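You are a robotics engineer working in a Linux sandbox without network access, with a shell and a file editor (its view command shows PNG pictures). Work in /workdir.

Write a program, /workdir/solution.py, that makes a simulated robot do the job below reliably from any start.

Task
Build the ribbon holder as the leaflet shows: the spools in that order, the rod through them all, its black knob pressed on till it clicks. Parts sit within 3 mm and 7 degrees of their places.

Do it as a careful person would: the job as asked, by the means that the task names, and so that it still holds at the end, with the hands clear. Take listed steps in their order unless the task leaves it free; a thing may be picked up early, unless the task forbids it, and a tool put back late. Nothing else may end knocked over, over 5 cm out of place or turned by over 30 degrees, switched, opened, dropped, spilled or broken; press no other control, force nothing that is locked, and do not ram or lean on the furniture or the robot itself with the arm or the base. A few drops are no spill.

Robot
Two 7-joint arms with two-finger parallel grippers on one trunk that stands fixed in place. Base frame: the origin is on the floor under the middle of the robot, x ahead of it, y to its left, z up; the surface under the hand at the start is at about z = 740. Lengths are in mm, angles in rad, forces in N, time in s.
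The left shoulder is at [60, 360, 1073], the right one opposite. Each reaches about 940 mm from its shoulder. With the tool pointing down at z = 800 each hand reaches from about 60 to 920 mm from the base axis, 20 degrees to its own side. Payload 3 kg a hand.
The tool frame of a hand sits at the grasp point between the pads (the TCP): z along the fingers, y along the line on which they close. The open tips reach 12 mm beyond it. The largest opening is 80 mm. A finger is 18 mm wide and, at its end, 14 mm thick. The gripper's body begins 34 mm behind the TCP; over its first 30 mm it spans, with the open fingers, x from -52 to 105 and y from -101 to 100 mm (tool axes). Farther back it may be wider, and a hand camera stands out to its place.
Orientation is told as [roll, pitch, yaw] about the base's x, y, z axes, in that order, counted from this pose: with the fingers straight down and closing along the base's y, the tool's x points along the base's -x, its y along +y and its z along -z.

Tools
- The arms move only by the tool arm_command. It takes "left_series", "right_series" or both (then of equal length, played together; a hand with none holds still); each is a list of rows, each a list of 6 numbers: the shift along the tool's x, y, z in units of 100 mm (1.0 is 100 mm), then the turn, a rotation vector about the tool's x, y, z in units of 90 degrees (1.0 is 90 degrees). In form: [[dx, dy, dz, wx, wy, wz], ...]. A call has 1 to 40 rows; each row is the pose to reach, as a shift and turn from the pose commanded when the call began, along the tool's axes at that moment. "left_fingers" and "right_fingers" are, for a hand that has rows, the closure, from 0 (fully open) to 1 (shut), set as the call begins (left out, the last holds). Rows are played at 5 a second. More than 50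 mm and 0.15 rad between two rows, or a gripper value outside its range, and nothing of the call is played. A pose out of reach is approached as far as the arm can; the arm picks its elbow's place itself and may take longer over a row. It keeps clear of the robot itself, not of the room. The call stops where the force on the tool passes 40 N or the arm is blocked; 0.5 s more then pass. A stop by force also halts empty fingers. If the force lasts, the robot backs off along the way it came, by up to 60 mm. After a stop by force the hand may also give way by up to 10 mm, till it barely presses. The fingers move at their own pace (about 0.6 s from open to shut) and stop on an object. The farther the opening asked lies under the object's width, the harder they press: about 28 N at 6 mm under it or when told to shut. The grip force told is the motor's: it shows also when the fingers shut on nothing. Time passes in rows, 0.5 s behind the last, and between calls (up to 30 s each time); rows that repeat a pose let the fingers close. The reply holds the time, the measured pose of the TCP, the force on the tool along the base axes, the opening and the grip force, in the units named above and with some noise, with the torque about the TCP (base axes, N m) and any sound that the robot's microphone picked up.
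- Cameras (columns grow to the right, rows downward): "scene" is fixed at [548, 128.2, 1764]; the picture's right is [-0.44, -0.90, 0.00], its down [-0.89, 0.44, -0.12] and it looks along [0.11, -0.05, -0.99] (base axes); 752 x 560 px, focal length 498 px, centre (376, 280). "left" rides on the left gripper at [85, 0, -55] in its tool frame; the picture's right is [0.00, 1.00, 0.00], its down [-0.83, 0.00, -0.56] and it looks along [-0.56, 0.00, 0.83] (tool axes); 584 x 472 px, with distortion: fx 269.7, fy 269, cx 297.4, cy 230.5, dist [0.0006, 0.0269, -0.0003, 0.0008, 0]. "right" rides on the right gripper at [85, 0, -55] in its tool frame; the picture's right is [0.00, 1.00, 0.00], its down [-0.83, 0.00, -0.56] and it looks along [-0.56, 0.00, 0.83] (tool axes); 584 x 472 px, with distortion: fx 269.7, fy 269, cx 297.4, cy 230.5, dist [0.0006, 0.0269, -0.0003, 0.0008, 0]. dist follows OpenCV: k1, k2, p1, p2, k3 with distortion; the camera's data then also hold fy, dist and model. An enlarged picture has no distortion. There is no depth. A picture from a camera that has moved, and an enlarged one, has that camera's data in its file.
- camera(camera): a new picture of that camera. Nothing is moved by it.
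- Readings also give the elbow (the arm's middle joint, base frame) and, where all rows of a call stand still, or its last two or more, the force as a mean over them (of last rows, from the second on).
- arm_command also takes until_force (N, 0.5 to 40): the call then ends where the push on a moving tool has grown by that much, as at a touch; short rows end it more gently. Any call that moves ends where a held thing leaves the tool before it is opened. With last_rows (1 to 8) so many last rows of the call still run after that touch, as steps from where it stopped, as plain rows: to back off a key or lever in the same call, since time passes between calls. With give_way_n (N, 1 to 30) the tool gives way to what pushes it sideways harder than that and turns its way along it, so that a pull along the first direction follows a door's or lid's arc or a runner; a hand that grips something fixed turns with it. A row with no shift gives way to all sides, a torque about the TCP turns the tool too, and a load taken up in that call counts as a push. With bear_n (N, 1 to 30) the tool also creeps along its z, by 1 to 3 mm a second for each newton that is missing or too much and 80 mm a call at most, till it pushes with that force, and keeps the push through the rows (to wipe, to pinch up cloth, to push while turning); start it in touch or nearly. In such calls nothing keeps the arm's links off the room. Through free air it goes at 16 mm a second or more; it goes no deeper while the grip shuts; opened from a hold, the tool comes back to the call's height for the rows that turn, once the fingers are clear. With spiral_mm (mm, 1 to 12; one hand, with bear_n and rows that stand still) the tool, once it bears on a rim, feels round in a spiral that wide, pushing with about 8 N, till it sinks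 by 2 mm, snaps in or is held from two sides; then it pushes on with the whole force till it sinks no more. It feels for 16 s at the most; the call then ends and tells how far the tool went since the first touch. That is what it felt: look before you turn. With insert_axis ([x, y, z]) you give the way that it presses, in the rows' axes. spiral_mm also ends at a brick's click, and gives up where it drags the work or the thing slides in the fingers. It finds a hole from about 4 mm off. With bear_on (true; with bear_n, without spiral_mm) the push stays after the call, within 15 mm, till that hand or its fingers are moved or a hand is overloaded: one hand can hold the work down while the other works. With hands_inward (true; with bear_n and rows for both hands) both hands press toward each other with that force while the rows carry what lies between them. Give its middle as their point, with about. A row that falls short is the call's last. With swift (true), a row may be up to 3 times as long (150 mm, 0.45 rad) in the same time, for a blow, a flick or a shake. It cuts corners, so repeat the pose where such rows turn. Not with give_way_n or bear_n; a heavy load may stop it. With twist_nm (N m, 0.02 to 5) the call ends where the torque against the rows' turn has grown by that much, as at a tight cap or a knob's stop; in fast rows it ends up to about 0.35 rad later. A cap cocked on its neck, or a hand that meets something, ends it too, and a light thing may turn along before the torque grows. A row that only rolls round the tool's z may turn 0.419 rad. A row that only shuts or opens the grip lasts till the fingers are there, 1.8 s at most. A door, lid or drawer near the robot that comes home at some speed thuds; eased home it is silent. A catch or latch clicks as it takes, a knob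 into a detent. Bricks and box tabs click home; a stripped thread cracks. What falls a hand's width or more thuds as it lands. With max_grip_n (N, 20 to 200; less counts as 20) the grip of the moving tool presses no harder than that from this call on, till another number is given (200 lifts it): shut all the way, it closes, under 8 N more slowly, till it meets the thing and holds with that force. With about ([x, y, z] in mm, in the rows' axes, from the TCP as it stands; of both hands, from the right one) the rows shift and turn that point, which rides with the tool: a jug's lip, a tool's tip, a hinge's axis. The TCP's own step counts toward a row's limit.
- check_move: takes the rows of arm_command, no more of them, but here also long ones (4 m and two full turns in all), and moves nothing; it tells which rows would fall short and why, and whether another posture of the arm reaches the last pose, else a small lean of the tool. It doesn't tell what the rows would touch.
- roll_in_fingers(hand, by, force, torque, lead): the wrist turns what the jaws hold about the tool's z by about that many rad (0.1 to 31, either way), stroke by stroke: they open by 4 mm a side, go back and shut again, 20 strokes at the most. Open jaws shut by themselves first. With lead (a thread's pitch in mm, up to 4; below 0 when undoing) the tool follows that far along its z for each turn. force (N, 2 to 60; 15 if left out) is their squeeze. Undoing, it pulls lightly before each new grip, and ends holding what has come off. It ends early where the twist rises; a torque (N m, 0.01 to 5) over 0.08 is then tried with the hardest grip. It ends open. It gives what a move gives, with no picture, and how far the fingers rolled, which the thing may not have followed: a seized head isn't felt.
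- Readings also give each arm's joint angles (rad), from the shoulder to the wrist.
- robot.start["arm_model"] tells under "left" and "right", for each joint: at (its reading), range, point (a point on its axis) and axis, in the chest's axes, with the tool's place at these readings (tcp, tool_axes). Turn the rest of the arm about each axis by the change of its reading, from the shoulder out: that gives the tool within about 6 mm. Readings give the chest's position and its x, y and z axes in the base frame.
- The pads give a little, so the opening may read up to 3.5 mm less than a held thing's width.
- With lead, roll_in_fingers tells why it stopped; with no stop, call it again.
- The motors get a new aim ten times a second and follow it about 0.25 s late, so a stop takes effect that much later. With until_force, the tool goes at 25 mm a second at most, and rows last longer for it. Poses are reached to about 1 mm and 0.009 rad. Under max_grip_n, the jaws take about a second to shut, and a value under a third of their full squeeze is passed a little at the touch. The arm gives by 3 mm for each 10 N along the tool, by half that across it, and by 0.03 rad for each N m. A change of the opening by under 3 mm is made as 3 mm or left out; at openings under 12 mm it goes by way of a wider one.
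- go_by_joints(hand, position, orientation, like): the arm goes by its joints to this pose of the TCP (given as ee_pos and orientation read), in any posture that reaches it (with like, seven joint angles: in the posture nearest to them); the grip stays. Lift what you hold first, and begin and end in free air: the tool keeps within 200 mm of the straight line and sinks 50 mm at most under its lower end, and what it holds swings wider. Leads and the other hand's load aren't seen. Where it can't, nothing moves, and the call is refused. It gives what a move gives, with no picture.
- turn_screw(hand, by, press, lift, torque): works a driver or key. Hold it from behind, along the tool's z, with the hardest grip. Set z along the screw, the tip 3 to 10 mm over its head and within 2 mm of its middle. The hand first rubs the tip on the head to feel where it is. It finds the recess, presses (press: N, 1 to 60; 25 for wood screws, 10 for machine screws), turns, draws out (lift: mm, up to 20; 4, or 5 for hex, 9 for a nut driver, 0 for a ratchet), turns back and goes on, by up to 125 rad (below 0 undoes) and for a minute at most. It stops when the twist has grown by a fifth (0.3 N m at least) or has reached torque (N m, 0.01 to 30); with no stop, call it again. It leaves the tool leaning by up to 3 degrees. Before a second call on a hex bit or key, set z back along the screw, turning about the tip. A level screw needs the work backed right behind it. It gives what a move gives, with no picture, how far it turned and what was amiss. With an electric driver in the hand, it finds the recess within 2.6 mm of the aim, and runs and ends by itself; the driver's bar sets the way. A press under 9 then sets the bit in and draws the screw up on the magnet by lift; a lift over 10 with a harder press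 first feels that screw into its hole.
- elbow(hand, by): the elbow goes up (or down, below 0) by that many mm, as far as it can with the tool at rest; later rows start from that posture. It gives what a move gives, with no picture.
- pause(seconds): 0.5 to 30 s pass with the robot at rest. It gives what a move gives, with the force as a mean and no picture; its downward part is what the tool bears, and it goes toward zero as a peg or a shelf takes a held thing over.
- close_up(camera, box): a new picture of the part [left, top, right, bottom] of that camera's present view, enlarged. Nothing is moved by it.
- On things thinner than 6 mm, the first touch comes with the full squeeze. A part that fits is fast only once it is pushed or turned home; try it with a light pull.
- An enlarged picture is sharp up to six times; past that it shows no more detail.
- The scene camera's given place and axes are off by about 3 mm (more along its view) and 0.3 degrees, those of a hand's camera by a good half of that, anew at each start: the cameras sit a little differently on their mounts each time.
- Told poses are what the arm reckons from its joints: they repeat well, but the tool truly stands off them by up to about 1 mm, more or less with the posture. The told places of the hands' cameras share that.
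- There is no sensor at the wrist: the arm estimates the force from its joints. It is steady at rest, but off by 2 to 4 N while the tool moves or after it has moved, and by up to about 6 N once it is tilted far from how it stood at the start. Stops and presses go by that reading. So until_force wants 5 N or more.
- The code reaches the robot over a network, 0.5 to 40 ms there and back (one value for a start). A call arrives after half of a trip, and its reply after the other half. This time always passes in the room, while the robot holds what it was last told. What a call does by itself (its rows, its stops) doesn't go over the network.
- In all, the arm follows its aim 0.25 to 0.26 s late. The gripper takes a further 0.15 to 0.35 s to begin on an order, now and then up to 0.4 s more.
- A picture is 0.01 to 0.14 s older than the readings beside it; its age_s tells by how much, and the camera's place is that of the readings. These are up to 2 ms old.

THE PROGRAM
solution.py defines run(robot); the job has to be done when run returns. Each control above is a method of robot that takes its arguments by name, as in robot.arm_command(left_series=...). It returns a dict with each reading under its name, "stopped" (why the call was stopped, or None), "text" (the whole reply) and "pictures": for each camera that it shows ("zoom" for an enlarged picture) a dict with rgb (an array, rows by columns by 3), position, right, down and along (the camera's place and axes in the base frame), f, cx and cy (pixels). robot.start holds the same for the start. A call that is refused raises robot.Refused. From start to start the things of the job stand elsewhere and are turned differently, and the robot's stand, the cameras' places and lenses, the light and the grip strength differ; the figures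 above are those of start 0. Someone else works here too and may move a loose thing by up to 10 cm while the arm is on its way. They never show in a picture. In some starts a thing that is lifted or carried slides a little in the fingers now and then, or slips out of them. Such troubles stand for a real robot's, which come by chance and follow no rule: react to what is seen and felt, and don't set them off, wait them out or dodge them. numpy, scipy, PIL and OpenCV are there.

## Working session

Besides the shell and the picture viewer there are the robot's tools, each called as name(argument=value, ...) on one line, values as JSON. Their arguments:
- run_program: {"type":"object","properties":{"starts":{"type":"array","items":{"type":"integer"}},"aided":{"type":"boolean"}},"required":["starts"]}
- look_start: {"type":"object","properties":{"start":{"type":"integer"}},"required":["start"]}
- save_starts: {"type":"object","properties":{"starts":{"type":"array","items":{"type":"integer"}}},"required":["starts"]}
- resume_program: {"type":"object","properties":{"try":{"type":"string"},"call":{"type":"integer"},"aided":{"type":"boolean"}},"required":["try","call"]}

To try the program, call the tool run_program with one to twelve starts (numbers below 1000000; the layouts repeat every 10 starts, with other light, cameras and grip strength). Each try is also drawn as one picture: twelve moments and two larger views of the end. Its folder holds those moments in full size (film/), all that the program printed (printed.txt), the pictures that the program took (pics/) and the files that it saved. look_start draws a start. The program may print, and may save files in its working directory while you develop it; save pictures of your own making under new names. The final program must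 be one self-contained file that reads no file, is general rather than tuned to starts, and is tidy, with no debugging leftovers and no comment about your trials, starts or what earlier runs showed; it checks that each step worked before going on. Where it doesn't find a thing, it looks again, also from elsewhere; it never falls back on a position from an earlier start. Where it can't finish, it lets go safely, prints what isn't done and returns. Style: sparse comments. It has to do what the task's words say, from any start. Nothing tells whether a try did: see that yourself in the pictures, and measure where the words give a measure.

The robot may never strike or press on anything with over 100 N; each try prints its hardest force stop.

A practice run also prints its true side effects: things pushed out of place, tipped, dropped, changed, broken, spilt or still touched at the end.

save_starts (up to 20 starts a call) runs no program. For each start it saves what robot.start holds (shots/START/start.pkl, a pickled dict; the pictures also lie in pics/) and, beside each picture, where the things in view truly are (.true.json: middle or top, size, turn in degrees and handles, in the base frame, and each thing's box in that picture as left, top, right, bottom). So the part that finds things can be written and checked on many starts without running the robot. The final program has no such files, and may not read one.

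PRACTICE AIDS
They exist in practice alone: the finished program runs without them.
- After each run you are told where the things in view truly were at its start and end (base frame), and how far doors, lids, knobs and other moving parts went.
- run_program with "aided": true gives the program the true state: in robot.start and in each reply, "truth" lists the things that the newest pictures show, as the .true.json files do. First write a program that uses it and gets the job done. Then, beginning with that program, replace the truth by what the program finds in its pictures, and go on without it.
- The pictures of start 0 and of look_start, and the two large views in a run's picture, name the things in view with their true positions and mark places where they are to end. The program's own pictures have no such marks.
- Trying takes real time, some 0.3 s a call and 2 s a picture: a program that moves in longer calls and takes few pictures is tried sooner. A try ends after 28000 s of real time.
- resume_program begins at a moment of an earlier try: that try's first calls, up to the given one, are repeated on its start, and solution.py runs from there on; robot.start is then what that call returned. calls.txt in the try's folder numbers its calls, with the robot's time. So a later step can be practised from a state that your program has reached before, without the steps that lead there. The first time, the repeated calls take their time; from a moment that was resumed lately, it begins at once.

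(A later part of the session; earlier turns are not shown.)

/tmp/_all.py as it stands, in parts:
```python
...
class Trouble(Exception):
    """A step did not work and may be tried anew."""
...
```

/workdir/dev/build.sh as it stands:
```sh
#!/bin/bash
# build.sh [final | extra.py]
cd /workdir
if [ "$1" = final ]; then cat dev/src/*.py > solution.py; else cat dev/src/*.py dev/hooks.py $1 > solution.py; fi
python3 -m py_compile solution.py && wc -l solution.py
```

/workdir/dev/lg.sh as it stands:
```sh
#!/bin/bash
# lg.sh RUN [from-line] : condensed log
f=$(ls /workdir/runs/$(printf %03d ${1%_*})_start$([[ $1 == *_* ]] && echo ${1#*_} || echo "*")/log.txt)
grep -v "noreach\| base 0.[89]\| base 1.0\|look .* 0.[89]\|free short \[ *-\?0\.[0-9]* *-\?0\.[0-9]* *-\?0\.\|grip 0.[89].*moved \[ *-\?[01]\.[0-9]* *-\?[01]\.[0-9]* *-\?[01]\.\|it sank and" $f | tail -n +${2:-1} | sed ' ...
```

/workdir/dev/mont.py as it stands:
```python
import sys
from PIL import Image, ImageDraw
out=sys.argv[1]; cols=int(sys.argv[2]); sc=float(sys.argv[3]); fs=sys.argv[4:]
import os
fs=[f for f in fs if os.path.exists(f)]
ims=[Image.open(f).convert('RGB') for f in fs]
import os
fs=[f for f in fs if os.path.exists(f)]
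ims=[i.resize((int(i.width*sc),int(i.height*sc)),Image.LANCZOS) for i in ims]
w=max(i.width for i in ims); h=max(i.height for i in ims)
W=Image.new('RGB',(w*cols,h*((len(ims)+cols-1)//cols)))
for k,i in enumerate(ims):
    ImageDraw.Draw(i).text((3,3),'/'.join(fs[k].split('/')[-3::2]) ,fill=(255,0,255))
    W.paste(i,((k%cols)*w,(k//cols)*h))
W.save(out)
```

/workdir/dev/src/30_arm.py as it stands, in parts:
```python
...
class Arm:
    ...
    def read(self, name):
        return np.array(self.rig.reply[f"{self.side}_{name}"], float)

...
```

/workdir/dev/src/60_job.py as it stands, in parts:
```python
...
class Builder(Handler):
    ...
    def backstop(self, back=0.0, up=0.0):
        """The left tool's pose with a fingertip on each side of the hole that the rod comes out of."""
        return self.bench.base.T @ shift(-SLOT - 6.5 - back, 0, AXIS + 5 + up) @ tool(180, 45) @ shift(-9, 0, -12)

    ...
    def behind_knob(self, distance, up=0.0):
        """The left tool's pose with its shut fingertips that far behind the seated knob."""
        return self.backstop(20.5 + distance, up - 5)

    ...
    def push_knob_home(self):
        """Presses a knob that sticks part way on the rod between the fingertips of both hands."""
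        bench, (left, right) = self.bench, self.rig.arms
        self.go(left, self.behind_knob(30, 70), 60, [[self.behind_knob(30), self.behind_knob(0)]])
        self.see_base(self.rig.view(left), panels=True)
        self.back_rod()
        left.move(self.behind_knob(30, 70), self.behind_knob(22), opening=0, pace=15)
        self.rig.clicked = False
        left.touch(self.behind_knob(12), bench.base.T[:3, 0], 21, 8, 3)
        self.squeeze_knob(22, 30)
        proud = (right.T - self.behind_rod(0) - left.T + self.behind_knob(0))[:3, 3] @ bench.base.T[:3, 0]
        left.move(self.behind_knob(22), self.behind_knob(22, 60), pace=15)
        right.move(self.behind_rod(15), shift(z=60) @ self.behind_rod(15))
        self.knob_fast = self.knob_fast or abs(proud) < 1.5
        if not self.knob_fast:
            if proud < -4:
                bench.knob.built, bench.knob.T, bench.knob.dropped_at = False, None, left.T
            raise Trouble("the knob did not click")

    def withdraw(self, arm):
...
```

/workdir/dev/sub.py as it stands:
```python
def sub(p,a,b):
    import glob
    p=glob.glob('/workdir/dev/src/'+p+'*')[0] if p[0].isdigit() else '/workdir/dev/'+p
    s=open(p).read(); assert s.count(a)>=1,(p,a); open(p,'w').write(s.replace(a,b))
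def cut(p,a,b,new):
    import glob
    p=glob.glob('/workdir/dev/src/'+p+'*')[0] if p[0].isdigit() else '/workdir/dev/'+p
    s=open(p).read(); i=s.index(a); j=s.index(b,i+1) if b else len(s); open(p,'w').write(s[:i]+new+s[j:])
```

```bash
cd /workdir && cat > /tmp/p4.py <<'EOF'
exec(open('dev/sub.py').read())
sub('60','''        self.knob_fast = self.knob_fast or abs(proud) < 1.5
        if not self.knob_fast:
            if proud < -4:
                bench.knob.built, bench.knob.T, bench.knob.dropped_at = False, None, left.T
            raise Trouble("the knob did not click")
''','''        if proud < -3.5:
            bench.knob.built, bench.knob.T, bench.knob.dropped_at = False, None, left.T
            raise Trouble("the knob has come off the rod")
        if proud > 0.8 and not self.knob_fast:
            raise Trouble("the knob did not click")
        self.knob_fast = True
''')
sub('60','self.backstop(20.5 + distance, up - 5)','self.backstop(23 + distance, up - 5)')
sub('60','''        if proud < -3.5:
''','''        if proud < -3.5 and not self.knob_fast:
''')
EOF
python3 /tmp/p4.py; dev/build.sh
```

```text
2359 solution.py
```

run_program(starts=[200,201,202,203,204,205,206,207,208,209])

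```text
start 200: the program ran to its end; ended at 516 s after 375 calls; force stops 0; side effects: none; picture: runs/041_start200/film.png
truly, at the start (base frame, mm): ribbon holder base middle [733.0, 63.0, 751.0], turned 51.0 degrees; satin ribbon spool middle [795.0, 248.0, 771.0], turned 38.0 degrees; satin ribbon spool middle [705.0, 331.0, 771.0], turned 38.0 degrees; satin ribbon spool middle [795.0, 358.0, 771.0], turned 38.0 degrees; satin ribbon spool middle [705.0, 275.0, 771.0], turned 38.0 degrees; satin ribbon spool middle [795.0, 303.0, 771.0], turned 38.0 degrees; end panel middle [600.0, 256.0, 746.0], turned 88.0 degrees; end panel middle [727.0, -127.0, 754.0], turned 3.0 degrees; spool rod middle [751.0, -270.0, 764.0], turned -90.0 degrees; top rail middle [723.0, -200.0, 754.0], turned 0.0 degrees; rod knob middle [897.0, 101.0, 750.0], turned -15.0 degrees; holder parts board middle [750.0, -195.0, 752.0], turned -90.0 degrees
truly, at the end (base frame, mm): ribbon holder base middle [691.0, 72.0, 751.0], turned -71.0 degrees; satin ribbon spool middle [672.0, 126.0, 778.0], turned -161.0 degrees; satin ribbon spool middle [681.0, 99.0, 778.0], turned 19.0 degrees; satin ribbon spool middle [691.0, 71.0, 778.0], turned 19.0 degrees; satin ribbon spool middle [700.0, 44.0, 778.0], turned -161.0 degrees; satin ribbon spool middle [709.0, 17.0, 778.0], turned 19.0 degrees; end panel middle [663.0, 151.0, 796.0], turned -72.0 degrees; end panel middle [718.0, -8.0, 796.0], turned 112.0 degrees; spool rod middle [691.0, 69.0, 778.0], turned 19.0 degrees; top rail middle [690.0, 71.0, 834.0], turned -71.0 degrees; rod knob middle [658.0, 167.0, 778.0], turned 19.0 degrees
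The ribbon holder is built.

start 201: the program ran to its end; ended at 575 s after 411 calls; force stops 0; side effects: none; picture: runs/041_start201/film.png
truly, at the start (base frame, mm): ribbon holder base middle [796.0, -159.0, 751.0], turned -102.0 degrees; satin ribbon spool middle [795.0, 48.0, 771.0], turned 38.0 degrees; satin ribbon spool middle [705.0, 131.0, 771.0], turned 38.0 degrees; satin ribbon spool middle [795.0, 158.0, 771.0], turned 38.0 degrees; satin ribbon spool middle [705.0, 75.0, 771.0], turned 38.0 degrees; satin ribbon spool middle [795.0, 103.0, 771.0], turned 38.0 degrees; end panel middle [935.0, -267.0, 746.0], turned -121.0 degrees; end panel middle [637.0, -177.0, 746.0], turned 7.0 degrees; spool rod middle [730.0, -497.0, 764.0], turned -91.0 degrees; top rail middle [704.0, -383.0, 754.0], turned -151.0 degrees; rod knob middle [633.0, -278.0, 750.0], turned -91.0 degrees; reel board middle [750.0, 103.0, 747.0], turned -90.0 degrees; holder parts board middle [730.0, -421.0, 752.0], turned -91.0 degrees
truly, at the end (base frame, mm): ribbon holder base middle [633.0, -106.0, 751.0], turned -90.0 degrees; satin ribbon spool middle [633.0, -48.0, 778.0], turned 0.0 degrees; satin ribbon spool middle [633.0, -77.0, 778.0], turned 0.0 degrees; satin ribbon spool middle [633.0, -106.0, 778.0], turned 0.0 degrees; satin ribbon spool middle [633.0, -135.0, 778.0], turned 0.0 degrees; satin ribbon spool middle [633.0, -164.0, 778.0], turned 0.0 degrees; end panel middle [633.0, -22.0, 796.0], turned -90.0 degrees; end panel middle [633.0, -190.0, 796.0], turned 90.0 degrees; spool rod middle [633.0, -108.0, 778.0], turned 0.0 degrees; top rail middle [633.0, -106.0, 834.0], turned -90.0 degrees; rod knob middle [633.0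, -5.0, 778.0], turned 0.0 degrees; holder parts board middle [731.0, -420.0, 752.0], turned -91.0 degrees
The ribbon holder is built.

start 202: the program ran to its end; ended at 651 s after 475 calls; force stops 0; side effects: none; picture: runs/041_start202/film.png
truly, at the start (base frame, mm): ribbon holder base middle [756.0, -77.0, 751.0], turned -113.0 degrees; satin ribbon spool middle [795.0, 98.0, 771.0], turned 38.0 degrees; satin ribbon spool middle [705.0, 181.0, 771.0], turned 38.0 degrees; satin ribbon spool middle [795.0, 208.0, 771.0], turned 38.0 degrees; satin ribbon spool middle [705.0, 125.0, 771.0], turned 38.0 degrees; satin ribbon spool middle [795.0, 153.0, 771.0], turned 38.0 degrees; end panel middle [866.0, -282.0, 754.0], turned 13.0 degrees; end panel middle [612.0, -178.0, 746.0], turned -94.0 degrees; spool rod middle [757.0, -457.0, 764.0], turned -87.0 degrees; top rail middle [726.0, -388.0, 754.0], turned 3.0 degrees; rod knob middle [636.0, -331.0, 758.0], turned -115.0 degrees; reel board middle [750.0, 153.0, 747.0], turned -90.0 degrees; holder parts board middle [753.0, -382.0, 752.0], turned -87.0 degrees
truly, at the end (base frame, mm): ribbon holder base middle [689.0, -63.0, 751.0], turned -71.0 degrees; satin ribbon spool middle [670.0, -9.0, 778.0], turned -161.0 degrees; satin ribbon spool middle [680.0, -36.0, 778.0], turned -161.0 degrees; satin ribbon spool middle [689.0, -63.0, 778.0], turned -161.0 degrees; satin ribbon spool middle [699.0, -90.0, 778.0], turned 19.0 degrees; satin ribbon spool middle [708.0, -118.0, 778.0], turned 19.0 degrees; end panel middle [717.0, -142.0, 796.0], turned 109.0 degrees; end panel middle [662.0, 16.0, 796.0], turned -71.0 degrees; spool rod middle [690.0, -66.0,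 778.0], turned 19.0 degrees; top rail middle [689.0, -63.0, 834.0], turned 109.0 degrees; rod knob middle [656.0, 32.0, 778.0], turned 19.0 degrees; holder parts board middle [753.0, -382.0, 752.0], turned -87.0 degrees
The ribbon holder is built.

start 203: the program ran to its end; ended at 491 s after 353 calls; force stops 0; side effects: none; picture: runs/041_start203/film.png
truly, at the start (base frame, mm): ribbon holder base middle [824.0, 80.0, 751.0], turned 47.0 degrees; satin ribbon spool middle [795.0, 248.0, 771.0], turned 38.0 degrees; satin ribbon spool middle [705.0, 331.0, 771.0], turned 38.0 degrees; satin ribbon spool middle [795.0, 358.0, 771.0], turned 38.0 degrees; satin ribbon spool middle [705.0, 275.0, 771.0], turned 38.0 degrees; satin ribbon spool middle [795.0, 303.0, 771.0], turned 38.0 degrees; end panel middle [628.0, 137.0, 746.0], turned 2.0 degrees; end panel middle [632.0, -3.0, 746.0], turned -91.0 degrees; spool rod middle [784.0, -278.0, 764.0], turned -80.0 degrees; top rail middle [745.0, -214.0, 754.0], turned 10.0 degrees; rod knob middle [645.0, -290.0, 758.0], turned 105.0 degrees; reel board middle [750.0, 303.0, 747.0], turned -90.0 degrees; holder parts board middle [770.0, -204.0, 752.0], turned -80.0 degrees
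truly, at the end (base frame, mm): ribbon holder base middle [663.0, 83.0, 751.0], turned -80.0 degrees; satin ribbon spool middle [653.0, 140.0, 778.0], turned 10.0 degrees; satin ribbon spool middle [658.0, 112.0, 778.0], turned 10.0 degrees; satin ribbon spool middle [663.0, 83.0, 778.0], turned -170.0 degrees; satin ribbon spool middle [669.0, 55.0, 778.0], turned 10.0 degrees; satin ribbon spool middle [674.0, 26.0, 778.0], turned 10.0 degrees; end panel middle [649.0, 166.0, 796.0], turned 98.0 degrees; end panel middle [678.0, 1.0, 796.0], turned -81.0 degrees; spool rod middle [664.0, 81.0, 778.0], turned 10.0 degrees; top rail middle [664.0, 84.0, 834.0], turned -80.0 degrees; rod knob middle [646.0, 183.0, 778.0], turned -170.0 degrees
The ribbon holder is built.

start 204: the program ran to its end; ended at 433 s after 323 calls; force stops 0; side effects: none; picture: runs/041_start204/film.png
truly, at the start (base frame, mm): ribbon holder base middle [769.0, -60.0, 751.0], turned -94.0 degrees; satin ribbon spool middle [790.0, 151.0, 771.0], turned 37.0 degrees; satin ribbon spool middle [702.0, 236.0, 771.0], turned 36.0 degrees; satin ribbon spool middle [793.0, 260.0, 771.0], turned 36.0 degrees; satin ribbon spool middle [700.0, 180.0, 771.0], turned 37.0 degrees; satin ribbon spool middle [791.0, 206.0, 771.0], turned 36.0 degrees; end panel middle [649.0, -174.0, 751.0], turned 75.0 degrees; end panel middle [849.0, -222.0, 754.0], turned 160.0 degrees; spool rod middle [732.0, -380.0, 764.0], turned -87.0 degrees; top rail middle [700.0, -311.0, 754.0], turned 3.0 degrees; rod knob middle [897.0, -98.0, 750.0], turned 33.0 degrees; reel board middle [746.0, 207.0, 747.0], turned -91.0 degrees; holder parts board middle [727.0, -305.0, 752.0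], turned -87.0 degrees
truly, at the end (base frame, mm): ribbon holder base middle [631.0, 4.0, 751.0], turned -90.0 degrees; satin ribbon spool middle [631.0, 62.0, 778.0], turned 0.0 degrees; satin ribbon spool middle [631.0, 33.0, 778.0], turned 0.0 degrees; satin ribbon spool middle [631.0, 5.0, 778.0], turned 0.0 degrees; satin ribbon spool middle [631.0, -25.0, 778.0], turned 0.0 degrees; satin ribbon spool middle [631.0, -53.0, 778.0], turned 0.0 degrees; end panel middle [631.0, -80.0, 796.0], turned 74.0 degrees; end panel middle [631.0, 88.0, 796.0], turned -83.0 degrees; spool rod middle [631.0, 1.0, 778.0], turned 0.0 degrees; top rail middle [632.0, 4.0, 834.0], turned 90.0 degrees; rod knob middle [631.0, 104.0, 778.0], turned -180.0 degrees; holder parts board middle [727.0, -305.0, 752.0], turned -87.0 degrees
The ribbon holder is built.

start 205: the program ran to its end; ended at 1058 s after 1067 calls; force stops 1, the hardest at 40 N; side effects: none; picture: runs/041_start205/film.png
truly, at the start (base frame, mm): ribbon holder base middle [783.0, -45.0, 751.0], turned 48.0 degrees; satin ribbon spool middle [795.0, 148.0, 771.0], turned 38.0 degrees; satin ribbon spool middle [705.0, 231.0, 771.0], turned 38.0 degrees; satin ribbon spool middle [795.0, 258.0, 771.0], turned 38.0 degrees; satin ribbon spool middle [705.0, 175.0, 771.0], turned 38.0 degrees; satin ribbon spool middle [795.0, 203.0, 771.0], turned 38.0 degrees; end panel middle [608.0, -25.0, 746.0], turned 131.0 degrees; end panel middle [757.0, -229.0, 754.0], turned -14.0 degrees; spool rod middle [769.0, -379.0, 764.0], turned -90.0 degrees; top rail middle [741.0, -309.0, 754.0], turned 0.0 degrees; rod knob middle [645.0, -196.0, 758.0], turned 44.0 degrees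; reel board middle [750.0, 203.0, 747.0], turned -90.0 degrees; holder parts board middle [768.0, -304.0, 752.0], turned -90.0 degrees
truly, at the end (base frame, mm): ribbon holder base middle [632.0, -9.0, 751.0], turned -90.0 degrees; satin ribbon spool middle [632.0, 49.0, 778.0], turned -1.0 degrees; satin ribbon spool middle [632.0, 20.0, 778.0], turned 180.0 degrees; satin ribbon spool middle [632.0, -9.0, 778.0], turned 178.0 degrees; satin ribbon spool middle [632.0, -39.0, 778.0], turned 180.0 degrees; satin ribbon spool middle [632.0, -68.0, 778.0], turned 179.0 degrees; end panel middle [632.0, 75.0, 796.0], turned -90.0 degrees; end panel middle [632.0, -93.0, 796.0], turned 90.0 degrees; spool rod middle [632.0, -12.0, 778.0], turned 0.0 degrees; top rail middle [741.0, -308.0, 754.0], turned 0.0 degrees; rod knob middle [710.0, 228.0, 755.0], turned -178.0 degrees
Not in place: knob, top rail

start 206: the program ran to its end; ended at 444 s after 310 calls; force stops 0; side effects: none; picture: runs/041_start206/film.png
truly, at the start (base frame, mm): ribbon holder base middle [817.0, -93.0, 751.0], turned -19.0 degrees; satin ribbon spool middle [795.0, 98.0, 771.0], turned 38.0 degrees; satin ribbon spool middle [705.0, 181.0, 771.0], turned 38.0 degrees; satin ribbon spool middle [795.0, 208.0, 771.0], turned 38.0 degrees; satin ribbon spool middle [705.0, 125.0, 771.0], turned 38.0 degrees; satin ribbon spool middle [795.0, 153.0, 771.0], turned 38.0 degrees; end panel middle [586.0, -13.0, 746.0], turned -89.0 degrees; end panel middle [597.0, -155.0, 746.0], turned -103.0 degrees; spool rod middle [773.0, -451.0, 764.0], turned -94.0 degrees; top rail middle [751.0, -379.0, 754.0], turned -4.0 degrees; rod knob middle [662.0, -203.0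, 750.0], turned -44.0 degrees; holder parts board middle [778.0, -376.0, 752.0], turned -94.0 degrees; reel board middle [750.0, 153.0, 747.0], turned -90.0 degrees; yellow t-shirt middle [772.0, -623.0, 762.0], its own corners (two of the hem, then the upper outer ends) [[721.0, -630.0, 745.0], [740.0, -621.0, 742.0], [810.0, -680.0, 741.0], [688.0, -545.0, 741.0]], the middle of its top edge [820.0, -579.0, 742.0], 22% lying open
truly, at the end (base frame, mm): ribbon holder base middle [699.0, -68.0, 751.0], turned -70.0 degrees; satin ribbon spool middle [680.0, -14.0, 778.0], turned 20.0 degrees; satin ribbon spool middle [689.0, -40.0, 778.0], turned 20.0 degrees; satin ribbon spool middle [700.0, -68.0, 778.0], turned -160.0 degrees; satin ribbon spool middle [709.0, -95.0, 778.0], turned -160.0 degrees; satin ribbon spool middle [719.0, -122.0, 778.0], turned -160.0 degrees; end panel middle [728.0, -146.0, 796.0], turned -106.0 degrees; end panel middle [671.0, 11.0, 796.0], turned 89.0 degrees; spool rod middle [701.0, -71.0, 778.0], turned 20.0 degrees; top rail middle [699.0, -68.0, 834.0], turned 110.0 degrees; rod knob middle [665.0, 27.0, 778.0], turned 20.0 degrees
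The ribbon holder is built.

start 207: the program ran to its end; ended at 789 s after 651 calls; force stops 0; side effects: none; picture: runs/041_start207/film.png
truly, at the start (base frame, mm): ribbon holder base middle [745.0, -49.0, 751.0], turned -138.0 degrees; satin ribbon spool middle [795.0, 148.0, 771.0], turned 38.0 degrees; satin ribbon spool middle [705.0, 231.0, 771.0], turned 38.0 degrees; satin ribbon spool middle [795.0, 258.0, 771.0], turned 38.0 degrees; satin ribbon spool middle [705.0, 175.0, 771.0], turned 38.0 degrees; satin ribbon spool middle [795.0, 203.0, 771.0], turned 38.0 degrees; end panel middle [674.0, -223.0, 754.0], turned -5.0 degrees; end panel middle [888.0, -298.0, 752.0], turned -73.0 degrees; spool rod middle [726.0, -373.0, 764.0], turned -95.0 degrees; top rail middle [683.0, -286.0, 754.0], turned -2.0 degrees; rod knob middle [812.0, -309.0, 758.0], turned 63.0 degrees; reel board middle [750.0, 203.0, 747.0], turned -90.0 degrees; holder parts board middle [732.0, -298.0, 752.0], turned -95.0 degrees; yellow t-shirt middle [772.0, -573.0, 762.0], its own corners (two of the hem, then the upper outer ends) [[721.0, -580.0, 745.0], [740.0, -571.0, 742.0], [810.0, -630.0, 741.0], [688.0, -495.0, 741.0]], the middle of its top edge [820.0, -529.0, 742.0], 22% lying open
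truly, at the end (base frame, mm): ribbon holder base middle [631.0, -14.0, 751.0], turned -90.0 degrees; satin ribbon spool middle [631.0, 43.0, 778.0], turned 0.0 degrees; satin ribbon spool middle [631.0, 15.0, 778.0], turned 0.0 degrees; satin ribbon spool middle [631.0, -15.0, 778.0], turned 0.0 degrees; satin ribbon spool middle [631.0, -44.0, 778.0], turned -180.0 degrees; satin ribbon spool middle [631.0, -72.0, 778.0], turned 0.0 degrees; end panel middle [631.0, 70.0, 796.0], turned -90.0 degrees; end panel middle [631.0, -98.0, 796.0], turned 90.0 degrees; spool rod middle [631.0, -17.0, 778.0], turned 0.0 degrees; top rail middle [631.0, -15.0, 834.0], turned 90.0 degrees; rod knob middle [631.0, 86.0, 778.0], turned -180.0 degrees; holder parts board middle [733.0, -297.0, 752.0], turned -95.0 degrees
The ribbon holder is built.

start 208: the program ran to its end; ended at 534 s after 378 calls; force stops 0; side effects: none; picture: runs/041_start208/film.png
truly, at the start (base frame, mm): ribbon holder base middle [809.0, -99.0, 751.0], turned -7.0 degrees; satin ribbon spool middle [795.0, 98.0, 771.0], turned 38.0 degrees; satin ribbon spool middle [705.0, 181.0, 771.0], turned 38.0 degrees; satin ribbon spool middle [795.0, 208.0, 771.0], turned 38.0 degrees; satin ribbon spool middle [705.0, 125.0, 771.0], turned 38.0 degrees; satin ribbon spool middle [795.0, 153.0, 771.0], turned 38.0 degrees; end panel middle [682.0, -265.0, 754.0], turned 57.0 degrees; end panel middle [628.0, -84.0, 746.0], turned -101.0 degrees; spool rod middle [751.0, -420.0, 764.0], turned -90.0 degrees; top rail middle [723.0, -350.0, 754.0], turned 0.0 degrees; rod knob middle [698.0, -497.0, 750.0], turned -16.0 degrees; reel board middle [750.0, 153.0, 747.0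], turned -90.0 degrees; holder parts board middle [750.0, -345.0, 752.0], turned -90.0 degrees
truly, at the end (base frame, mm): ribbon holder base middle [631.0, -57.0, 751.0], turned -90.0 degrees; satin ribbon spool middle [632.0, 0.0, 778.0], turned 0.0 degrees; satin ribbon spool middle [632.0, -29.0, 778.0], turned 0.0 degrees; satin ribbon spool middle [631.0, -57.0, 778.0], turned 0.0 degrees; satin ribbon spool middle [631.0, -86.0, 778.0], turned 0.0 degrees; satin ribbon spool middle [631.0, -115.0, 778.0], turned 0.0 degrees; end panel middle [632.0, 27.0, 796.0], turned -90.0 degrees; end panel middle [631.0, -141.0, 796.0], turned 89.0 degrees; spool rod middle [632.0, -60.0, 778.0], turned 0.0 degrees; top rail middle [632.0, -57.0, 834.0], turned 89.0 degrees; rod knob middle [633.0, 44.0, 778.0], turned 0.0 degrees
The ribbon holder is built.

start 209: the program ran to its end; ended at 527 s after 368 calls; force stops 0; side effects: none; picture: runs/041_start209/film.png
truly, at the start (base frame, mm): ribbon holder base middle [743.0, -144.0, 751.0], turned 136.0 degrees; satin ribbon spool middle [795.0, 48.0, 771.0], turned 38.0 degrees; satin ribbon spool middle [705.0, 131.0, 771.0], turned 38.0 degrees; satin ribbon spool middle [795.0, 158.0, 771.0], turned 38.0 degrees; satin ribbon spool middle [705.0, 75.0, 771.0], turned 38.0 degrees; satin ribbon spool middle [795.0, 103.0, 771.0], turned 38.0 degrees; end panel middle [917.0, -213.0, 746.0], turned 88.0 degrees; end panel middle [764.0, -325.0, 754.0], turned -175.0 degrees; spool rod middle [751.0, -470.0, 764.0], turned -90.0 degrees; top rail middle [707.0, -408.0, 754.0], turned -1.0 degrees; rod knob middle [668.0, -325.0, 758.0], turned 76.0 degrees; reel board middle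 [750.0, 103.0, 747.0], turned -90.0 degrees; holder parts board middle [750.0, -395.0, 752.0], turned -90.0 degrees
truly, at the end (base frame, mm): ribbon holder base middle [631.0, -116.0, 751.0], turned -90.0 degrees; satin ribbon spool middle [631.0, -58.0, 778.0], turned 0.0 degrees; satin ribbon spool middle [631.0, -87.0, 778.0], turned 0.0 degrees; satin ribbon spool middle [631.0, -116.0, 778.0], turned 180.0 degrees; satin ribbon spool middle [631.0, -145.0, 778.0], turned 0.0 degrees; satin ribbon spool middle [631.0, -174.0, 778.0], turned 0.0 degrees; end panel middle [631.0, -200.0, 796.0], turned 93.0 degrees; end panel middle [631.0, -32.0, 796.0], turned -93.0 degrees; spool rod middle [631.0, -119.0, 778.0], turned 0.0 degrees; top rail middle [631.0, -116.0, 834.0], turned 90.0 degrees; rod knob middle [631.0, -15.0, 778.0], turned 0.0 degrees; holder parts board middle [750.0, -395.0, 752.0], turned -90.0 degrees
The ribbon holder is built.
```

```bash
cd /workdir; dev/lg.sh 41_205 1 150 | sed -n '/== press_knob/,$p' | grep -v "find knob False" | head -120
```

```text
928 == press_knob wall 1905
928 restage knob 
938 feel left free short [ 0. 1. -0.] F [-0.5 0.1 2.2]
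940 picked knob left c2.8 [700.7 338.2 756.6] y-74.8 t-28.0 -> [632.5 98.3 779.5] y90.0 t62.1 w20.9
942 STOP stopped in row 18 (left hand): the held thing left the tool; the commanded pose is now the
942 TROUBLE in press_knob the left arm stopped on its way: stopped in row 18 (left hand): the held thing left the tool; the commanded pose is now the 
942 == clear_hands wall 1938
943 TROUBLE the knob slipped out of the fingers
948 search knob
950 find knob [709.6 229.2 766.6] [ 1. -0.2 0. ]
951 == press_knob wall 1951
951 restage knob 
956 look knob 0.75 [709.3 231.7 767. ] moved [-0.3 2.5 0.4] [ 0. 0. -83.3]
961 look knob 0.70 [710.8 229.8 766. ] moved [ 1.5 -1.9 -1. ] [-0. -0. 85.]
962 find knob [712.5 230.8 766.4] [-0.1 -1. 0. ]
963 look knob 0.78 [711.1 233.1 766. ] moved [-1.3 2.3 -0.4] [ 0.1 -0.1 -90.1]
968 look knob 0.72 [714.2 230.8 766. ] moved [ 3.1 -2.3 0. ] [ 0. -0. 91.1]
973 look knob 0.73 [711.7 233.2 766. ] moved [-2.4 2.4 -0. ] [ -0. 0. -91.5]
978 look knob 0.70 [714.1 229.7 766. ] moved [ 2.3 -3.5 0. ] [ 0. -0. 91.9]
979 find knob [709.3 229.1 766.4] [ 0. -1. -0.]
980 TROUBLE in pick the knob is never where it is expected
980 == clear_hands wall 2011
987 == press_knob wall 2027
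987 restage knob 
992 look knob 0.75 [713.3 230.5 766. ] moved [-0.8 0.5 0. ] [-0. -0. -0.5]
994 feel left free short [ 0.2 -0.1 -1.2] F [1.2 0.1 0.9]
996 TROUBLE in pick the fingers did not close on the knob
996 == clear_hands wall 2051
1002 search knob
1004 find knob [709.1 224.7 766.6] [ 0.1 -1. 0. ]
1005 == press_knob wall 2068
1005 restage knob 
1010 look knob 0.74 [710.5 231.6 766. ] moved [ 1.4 6.9 -0.6] [ 0. 0. 89.3]
1015 look knob 0.78 [708.2 229.3 766. ] moved [-2.3 -2.3 -0. ] [ 0. 0. -91.]
1020 look knob 0.66 [708.9 231.5 765. ] moved [ 0.7 2.2 -1. ] [-71.2 68. -71.2]
1026 look knob 0.46 [705.4 243.2 766. ] moved [-3.6 11.7 1. ] [ 91.8 -51.4 91.8]
1027 find knob [708.7 238.9 766.5] [ 1. 0.1 -0. ]
1028 look knob 0.46 [705. 242.7 766. ] moved [-3.7 3.8 -0.5] [ -0. -0. -55.7]
1029 search knob
1031 elbow left
1034 find knob [709.4 224.7 766.5] [ 0. -1. -0.]
1039 look knob 0.74 [710.6 231.5 766. ] moved [ 1.3 6.8 -0.5] [-0. -0. 90.5]
1039 TROUBLE in pick the knob is never where it is expected
1039 == clear_hands wall 2155
1044 search knob
1046 find knob [708.9 224.7 766.4] [ 0.1 -1. -0. ]
1047 == clear_hands wall 2170
1047 END wall 2170
```

```bash
cd /workdir && dev/lg.sh 41_205 1 150 | grep -v "find knob False" | sed -n '1,/== press_knob/p' | grep "==\|TROUBLE\|STOP\|restage\|picked\|drag\|put_away" | head -90;  python3 dev/mont.py /tmp/a.png 3 1 runs/041_start205/f{956,961,992,1010,1020,1026}.jpg
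```

```text
 22 == lay_base wall 73
 22 restage first panel 
 30 picked first panel left c0.1 [599.8 -14.6 754.9] y-49.0 t8.1 -> [732. 71. 755.2] y-89.9 t8.1 w47.0
 38 restage base 
 46 picked base left c0.9 [782.4 -42.8 764.6] y-41.6 t-23.9 -> [631.6 -10. 765.2] y-179.8 t-24.0 w34.8
 54 == lower first panel wall 144
 54 restage knob 
 63 picked knob left c0.5 [ 645.4 -195. 763.3] y165.0 t16.0 -> [700. 337.4 755.3] y-90.0 t16.0 w21.1
 71 restage red spool 
 71 restage green spool 
 71 restage pink spool 
 71 restage first panel 
 81 picked first panel right c1.6 [730.7 24. 755.1] y89.8 t-7.9 -> [ 780.7 -137. 755.1] y120.0 t-7.9 w47.5
 89 restage first panel 
 97 picked first panel right c3.4 [755.7 -93.4 757.6] y120.2 t43.6 -> [632. 61.2 812.2] y89.8 t-46.6 w47.3
112 == lower second panel wall 322
112 restage second panel 
120 picked second panel right c0.5 [ 770.3 -231.7 763.7] y-13.3 t-0.1 -> [757. -95.9 755.6] y120.4 t-0.0 w47.0
128 restage second panel 
136 picked second panel right c3.4 [756. -93.8 755.3] y119.9 t39.7 -> [ 632.8 -103.1 812.7] y90.2 t-50.3 w47.3
163 == lower red spool wall 452
163 restage red spool 
173 picked red spool left c1.8 [795.3 150.2 776.5] y90.7 t17.9 -> [631.8 46.3 782.8] y-90.1 t18.4 w49.2
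187 == lower yellow spool wall 507
187 restage yellow spool 
195 picked yellow spool left c0.9 [705.4 229.8 777. ] y-90.4 t10.1 -> [632. 18.7 784. ] y-89.9 t10.1 w49.2
197 STOP stopped in row 10 (left hand): the held thing left the tool; the commanded pose is now the
197 TROUBLE in lower the left arm stopped on its way: stopped in row 10 (left hand): the held thing left the tool; the commanded pose is now the measu
197 == clear_hands wall 525
198 TROUBLE the yellow spool slipped out of the fingers
209 == lower yellow spool wall 550
209 restage yellow spool 
209 drag yellow spool
209 TROUBLE in drag the yellow spool can be neither taken nor drawn nearer
209 == clear_hands wall 555
218 == lower yellow spool wall 581
218 restage yellow spool 
218 drag yellow spool
218 TROUBLE in drag the yellow spool can be neither taken nor drawn nearer
218 == clear_hands wall 586
227 == lower yellow spool wall 609
227 restage yellow spool 
240 STOP stopped in row 2 (left hand): the held thing left the tool; the commanded pose is now the 
240 TROUBLE in pick the left arm stopped on its way: stopped in row 2 (left hand): the held thing left the tool; the commanded pose is now the measure
240 == clear_hands wall 633
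241 TROUBLE the yellow spool slipped out of the fingers
252 == lower yellow spool wall 658
252 restage yellow spool 
258 TROUBLE in pick there is no way to take the yellow spool
258 restage yellow spool 
296 TROUBLE in pick there is no way to take the yellow spool
296 restage yellow spool 
296 drag yellow spool
303 restage yellow spool 
303 drag yellow spool
311 STOP stopped in row 2 (left hand): the force on the tool passed its limit at 40 N (the readings
311 TROUBLE in drag the left arm stopped on its way: stopped in row 2 (left hand): the force on the tool passed its limit at 40 N (the readings are fr
311 == clear_hands wall 789
320 == lower yellow spool wall 812
320 restage yellow spool 
320 drag yellow spool
329 restage yellow spool 
361 picked yellow spool right c8.1 [631.8 121.3 772.5] y62.4 t-3.8 -> [764. 17.1 770.3] y-89.9 t61.9 w49.0
370 TROUBLE in call go_by_joints was refused: it found no way there; nothing moved
370 == clear_hands wall 907
372 put_away right
381 TROUBLE in call go_by_joints was refused: it found no way there; nothing moved
383 put_away right
392 TROUBLE in call go_by_joints was refused: it found no way there; nothing moved
394 put_away right
403 TROUBLE in call go_by_joints was refused: it found no way there; nothing moved
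412 == lower yellow spool wall 977
412 restage yellow spool 
447 picked yellow spool right c8.0 [632.7 119.4 771.8] y62.1 t-3.1 -> [764. 19.7 770.4] y-90.1 t62.0 w49.2
456 TROUBLE in call go_by_joints was refused: it found no way there; nothing moved
456 == clear_hands wall 1045
458 put_away right
467 TROUBLE in call go_by_joints was refused: it found no way there; nothing moved
469 put_away right
478 TROUBLE in call go_by_joints was refused: it found no way there; nothing moved
480 put_away right
489 TROUBLE in call go_by_joints was refused: it found no way there; nothing moved
497 == lower yellow spool wall 1109
497 restage yellow spool 
532 picked yellow spool right c8.0 [634.7 118.6 771.9] y62.4 t-2.9 -> [764. 20.1 770.7] y-90.0 t61.8 w49.2
541 TROUBLE in call go_by_joints was refused: it found no way there; nothing moved
541 == clear_hands wall 1176
543 put_away right
552 TROUBLE in call go_by_joints was refused: it found no way there; nothing moved
554 put_away right
```

View /tmp/a.png

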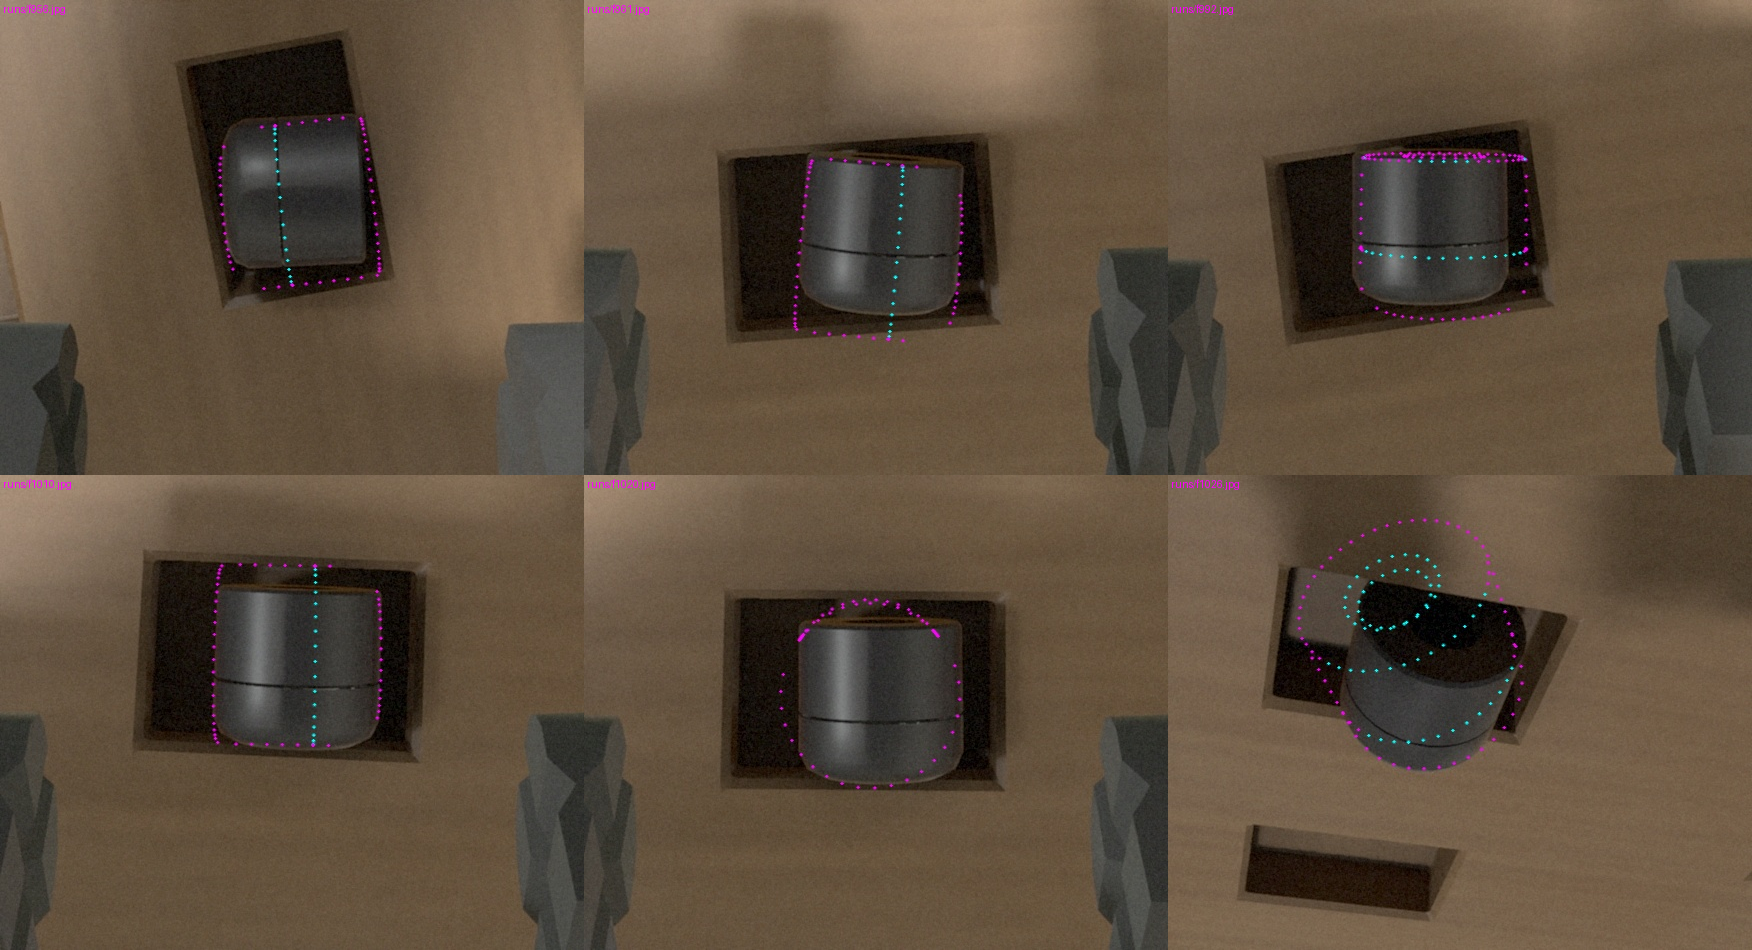

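```bash
cd /workdir && awk '$1>=195 && $1<=412' runs/041_start205/log.txt | sed 's/  */ /g' | cut -c1-140 | grep -v "find yellow spool False\| base 0.[89]" | awk '{k=$2 $3 $4 $5 $6; if($2=="noreach"){n++; last=$0; next} if(n){print "   noreach x" n ": " last; n=0} print}' | head -120; ls runs/041_start205/f*.jpg | sed 's/.*\///' | tr '\n' ' '
```

```text
195 picked yellow spool left c0.9 [705.4 229.8 777. ] y-90.4 t10.1 -> [632. 18.7 784. ] y-89.9 t10.1 w49.2
197 STOP stopped in row 10 (left hand): the held thing left the tool; the commanded pose is now the
197 TROUBLE in lower the left arm stopped on its way: stopped in row 10 (left hand): the held thing left the tool; the commanded pose is now
197 == clear_hands wall 525
198 TROUBLE the yellow spool slipped out of the fingers
202 search yellow spool
206 find yellow spool [1016.2 -550.7 765.1] [-0. -1. 0.3]
206 search rod
208 find rod [ 672. -378.4 764. ] [ 1. -0. 0.]
209 check panel True 0.90 [632.5 75.6 797.8] moved [-0. 0.9 -0.2] [ 0.9 -0.8 0.1]
209 check panel True 0.86 [631.8 -92.5 796.7] moved [ 0.3 -0.1 -1.1] [ 0.2 -0.6 0. ]
209 check red True 0.94 [632.5 50.1 778.8] moved [ 0.1 0.9 -1.1] [ 0.3 -0. 0. ]
209 == lower yellow spool wall 550
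209 restage yellow spool 
209 drag yellow spool
209 TROUBLE in drag the yellow spool can be neither taken nor drawn nearer
209 == clear_hands wall 555
211 search yellow spool
215 find yellow spool [1016.5 -550.7 765.1] [-0. -1. 0.3]
215 search rod
217 find rod [ 672. -378.4 764. ] [ 1. -0. 0.]
218 check panel True 0.90 [632.5 75.6 797.7] moved [-0. 0.9 -0.1] [ 0.8 -0.7 0.1]
218 check panel True 0.88 [631.9 -92.4 796.5] moved [ 0.3 -0.1 -1.2] [ 0.2 -0.6 -0. ]
218 check red True 0.95 [632.5 50.1 778.8] moved [ 0.1 0.9 -1. ] [ 0.2 -0. 0.1]
218 == lower yellow spool wall 581
218 restage yellow spool 
218 drag yellow spool
218 TROUBLE in drag the yellow spool can be neither taken nor drawn nearer
218 == clear_hands wall 586
220 search yellow spool
224 find yellow spool [636.7 119.4 765.3] [ 0.1 -1. 0.3]
224 search rod
226 find rod [ 672. -378.4 764. ] [ 1. -0. 0.]
227 check panel True 0.90 [632.5 75.6 797.6] moved [-0. 1. -0.2] [ 0.8 -0.7 0.1]
227 check panel True 0.88 [631.8 -92.5 796.7] moved [ 0.3 -0.1 -1. ] [ 0.2 -0.6 0. ]
227 check red True 0.95 [632.5 50.1 778.9] moved [ 0.1 0.9 -0.9] [ 0.2 -0. 0.1]
227 == lower yellow spool wall 609
227 restage yellow spool 
231 look yellow 0.78 [637.3 113.8 768. ] moved [ 0.5 -5.6 2.8] [ 6.5 2.6 16. ]
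235 look yellow 0.68 [638.1 114. 767.4] moved [ 0.8 0.2 -0.6] [4.1 1.9 1.9]
238 feel left free short [-0. -0.5 0.7] F [ 0. -1. 1.8]
240 STOP stopped in row 2 (left hand): the held thing left the tool; the commanded pose is now the 
240 TROUBLE in pick the left arm stopped on its way: stopped in row 2 (left hand): the held thing left the tool; the commanded pose is now t
240 == clear_hands wall 633
241 TROUBLE the yellow spool slipped out of the fingers
246 search yellow spool
249 find yellow spool [634.7 120.1 765.4] [-0.2 -0.9 0.3]
249 search rod
251 find rod [ 672. -378.4 764. ] [ 1. -0. 0.]
252 check panel True 0.91 [632.5 75.6 797.6] moved [-0. 0.9 -0.2] [ 0.9 -0.7 0.1]
252 check panel True 0.88 [631.9 -92.4 796.6] moved [ 0.3 -0.1 -1.1] [ 0.1 -0.5 0.1]
252 check red True 0.95 [632.5 50.1 778.8] moved [ 0.1 0.9 -1. ] [ 0.2 -0. 0.1]
252 == lower yellow spool wall 658
252 restage yellow spool 
256 look yellow 0.53 [632.8 117.7 768.2] moved [-1.9 -2.4 2.8] [-12.1 3.9 -8.6]
257 find yellow spool [633.6 117.6 759.5] [ 0. -0.1 1. ]
257 look yellow 0.66 [632.6 119.2 756. ] moved [-1. 1.5 -3.5] [ 4.3 -0. -4.5]
258 TROUBLE in pick there is no way to take the yellow spool
258 restage yellow spool 
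263 look yellow 0.84 [634.1 118.2 759.8] moved [ 1.5 -1. 3.8] [-38.2 -1.2 0.6]
   noreach x22: 293 noreach right 12 row 6: joint 7 at its end 
296 look yellow 0.91 [634.3 119.2 760.2] moved [0.2 1. 0.4] [ 1.8 0. -0.7]
296 TROUBLE in pick there is no way to take the yellow spool
296 restage yellow spool 
296 drag yellow spool
300 feel right free short [ 0.2 0.1 -0.4] F [-1.6 2.1 1.8]
300 touch right -9.4
303 look yellow 0.94 [634. 119.8 760.6] moved [-0.3 0.6 0.4] [ 0.5 0.2 -2.2]
303 restage yellow spool 
303 drag yellow spool
306 elbow right
311 STOP stopped in row 2 (left hand): the force on the tool passed its limit at 40 N (the readings
311 TROUBLE in drag the left arm stopped on its way: stopped in row 2 (left hand): the force on the tool passed its limit at 40 N (the readi
311 == clear_hands wall 789
317 search rod
319 find rod [ 672. -378.4 764. ] [ 1. -0. 0.]
320 check panel True 0.90 [632.7 75. 797.9] moved [-0. 0.9 0. ] [ 0.9 -0.7 0.3]
320 check panel True 0.92 [631.8 -93. 796.9] moved [ 0.2 -0.2 -0.8] [ 0.1 -0.4 0.2]
320 check red True 0.95 [632.6 49.3 779.2] moved [ 0. 0.7 -0.6] [ 0.2 -0. 0. ]
320 == lower yellow spool wall 812
320 restage yellow spool 
320 drag yellow spool
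324 feel right hit short [ 1. -0.3 3.3] F [0.3 0.8 1.3]
324 touch right -5.7
325 stroke [624.5 105.9 837.4] y-115.1 t47.9 [603.7 105.9 837.4] y-115.1 t47.9 end [-0.3 0.6 -9.3] [ 0. -0.2 0.2]
328 look yellow 0.39 [617.2 109.6 790.5] moved [ 8.1 -10.2 29.9] [-18.6 -1. -4.6]
329 find yellow spool [634.1 119.5 765.9] [-0. 0.1 1. ]
329 look yellow 0.95 [635.1 119.7 759.3] moved [ 1. 0.2 -6.6] [-19.8 0.6 0.2]
329 restage yellow spool 
   noreach x20: 353 noreach right 10 row 4: joint 7 at its end 
357 look yellow 0.92 [634.4 120.4 760.7] moved [-0.7 0.6 1.4] [-1.8 0. -0.2]
359 feel right free short [-0. -0.2 -0.3] F [-2.7 -0.4 0.1]
361 picked yellow spool right c8.1 [631.8 121.3 772.5] y62.4 t-3.8 -> [764. 17.1 770.3] y-89.9 t61.9 w49.0
   noreach x8: 369 noreach right 8 row 3: the arm is stretched; short by 16
370 TROUBLE in call go_by_joints was refused: it found no way there; nothing moved
370 == clear_hands wall 907
372 put_away right
   noreach x8: 380 noreach right 8 row 3: the arm is stretched; short by 25
381 TROUBLE in call go_by_joints was refused: it found no way there; nothing moved
383 put_away right
   noreach x8: 391 noreach right 8 row 3: the arm is stretched; short by 28
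392 TROUBLE in call go_by_joints was refused: it found no way there; nothing moved
394 put_away right
   noreach x8: 402 noreach right 8 row 3: the arm is stretched; short by 29
403 TROUBLE in call go_by_joints was refused: it found no way there; nothing moved
403 dump right
404 feel right hit short [-0.2 -0.5 32.9] F [-2.2 -0.2 0.1]
408 elbow right
412 check panel True 0.92 [632.7 75. 797.9] moved [ 0. 0.9 -0. ] [ 0.9 -0.7 0.2]
412 check panel True 0.91 [631.8 -93.1 796.9] moved [ 0.1 -0.2 -0.9] [ 0.1 -0.4 0.2]
412 check red True 0.94 [632.6 49.4 778.9] moved [ 0.1 0.8 -1. ] [ 0.1 -0. 0.1]
412 == lower yellow spool wall 977
412 restage yellow spool 
f008.jpg f026.jpg f033.jpg f038.jpg f042.jpg f049.jpg f054.jpg f059.jpg f066.jpg f071.jpg f077.jpg f084.jpg f089.jpg f093.jpg f100.jpg f1002.jpg f1010.jpg f1015.jpg f1020.jpg f1026.jpg f1028.jpg f103.jpg f1039.jpg f1044.jpg f109.jpg f112.jpg f116.jpg f123.jpg f128.jpg f132.jpg f139.jpg f142.jpg f148.jpg f151.jpg f154.jpg f160.jpg f163.jpg f169.jpg f177.jpg f187.jpg f191.jpg f202.jpg f209.jpg f211.jpg f218.jpg f220.jpg f227.jpg f231.jpg f235.jpg f246.jpg f252.jpg f256.jpg f257.jpg f263.jpg f296.jpg f303.jpg f317.jpg f320.jpg f328.jpg f329.jpg f357.jpg f411.jpg f412.jpg f443.jpg f496.jpg f497.jpg f528.jpg f581.jpg f584.jpg f615.jpg f668.jpg f671.jpg f702.jpg f717.jpg f770.jpg f771.jpg f789.jpg f796.jpg f801.jpg f808.jpg f815.jpg f825.jpg f831.jpg f838.jpg f847.jpg f851.jpg f859.jpg f869.jpg f873.jpg f880.jpg f890.jpg f896.jpg f905.jpg f908.jpg f910.jpg f914.jpg f928.jpg f936.jpg f948.jpg f956.jpg f961.jpg f963.jpg f968.jpg f973.jpg f978.jpg f980.jpg f986.jpg f992.jpg 
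```

```bash
cd /workdir && python3 dev/mont.py /tmp/a.png 3 0.9 runs/041_start205/f{202,231,263,303,357,443}.jpg; awk '$1>=600 && $1<=928' runs/041_start205/log.txt | sed 's/  */ /g' | cut -c1-140 | grep "==\|TROUBLE\|picked\|drag\|stroke\|SWING" | grep -v "clear_hands\|refused"
```

```text
619 picked yellow spool right c7.9 [636.5 118.7 772.2] y63.3 t-2.1 -> [764. 17.5 769.6] y-90.0 t62.1 w49.2
671 == lower yellow spool wall 1394
721 picked yellow spool right c7.8 [638.7 117. 771. ] y62.2 t-1.4 -> [764. 19.6 769.1] y-90.2 t61.9 w49.2
771 == lower yellow spool wall 1555
793 picked yellow spool left c13.5 [643.1 115.2 774.8] y104.9 t0.1 -> [766. -38.9 771.3] y90.0 t61.9 w49.2
812 picked yellow spool right c2.3 [765.6 -50.8 767.7] y-91.4 t10.0 -> [632.4 19.6 783.3] y-90.5 t10.1 w49.0
825 == lower green spool wall 1658
835 picked green spool left c1.9 [797.1 259.2 775.2] y-88.7 t10.1 -> [632.2 -10.8 782. ] y-90.2 t10.1 w49.0
847 == lower blue spool wall 1702
855 picked blue spool left c2.2 [709.9 172. 774.6] y-88.2 t14.0 -> [632.6 -36.5 782. ] y90.1 t13.8 w49.0
869 == lower pink spool wall 1747
877 picked pink spool left c1.8 [798.8 205.3 775. ] y92.0 t18.1 -> [632.4 -66.6 781.6] y90.1 t18.3 w49.0
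890 == thread_rod wall 1799
900 picked rod right c3.8 [ 672. -380.8 770.6] y0.2 t-21.7 -> [ 632.5 -109.6 784.7] y90.3 t-21.9 w20.6
928 == press_knob wall 1905
```

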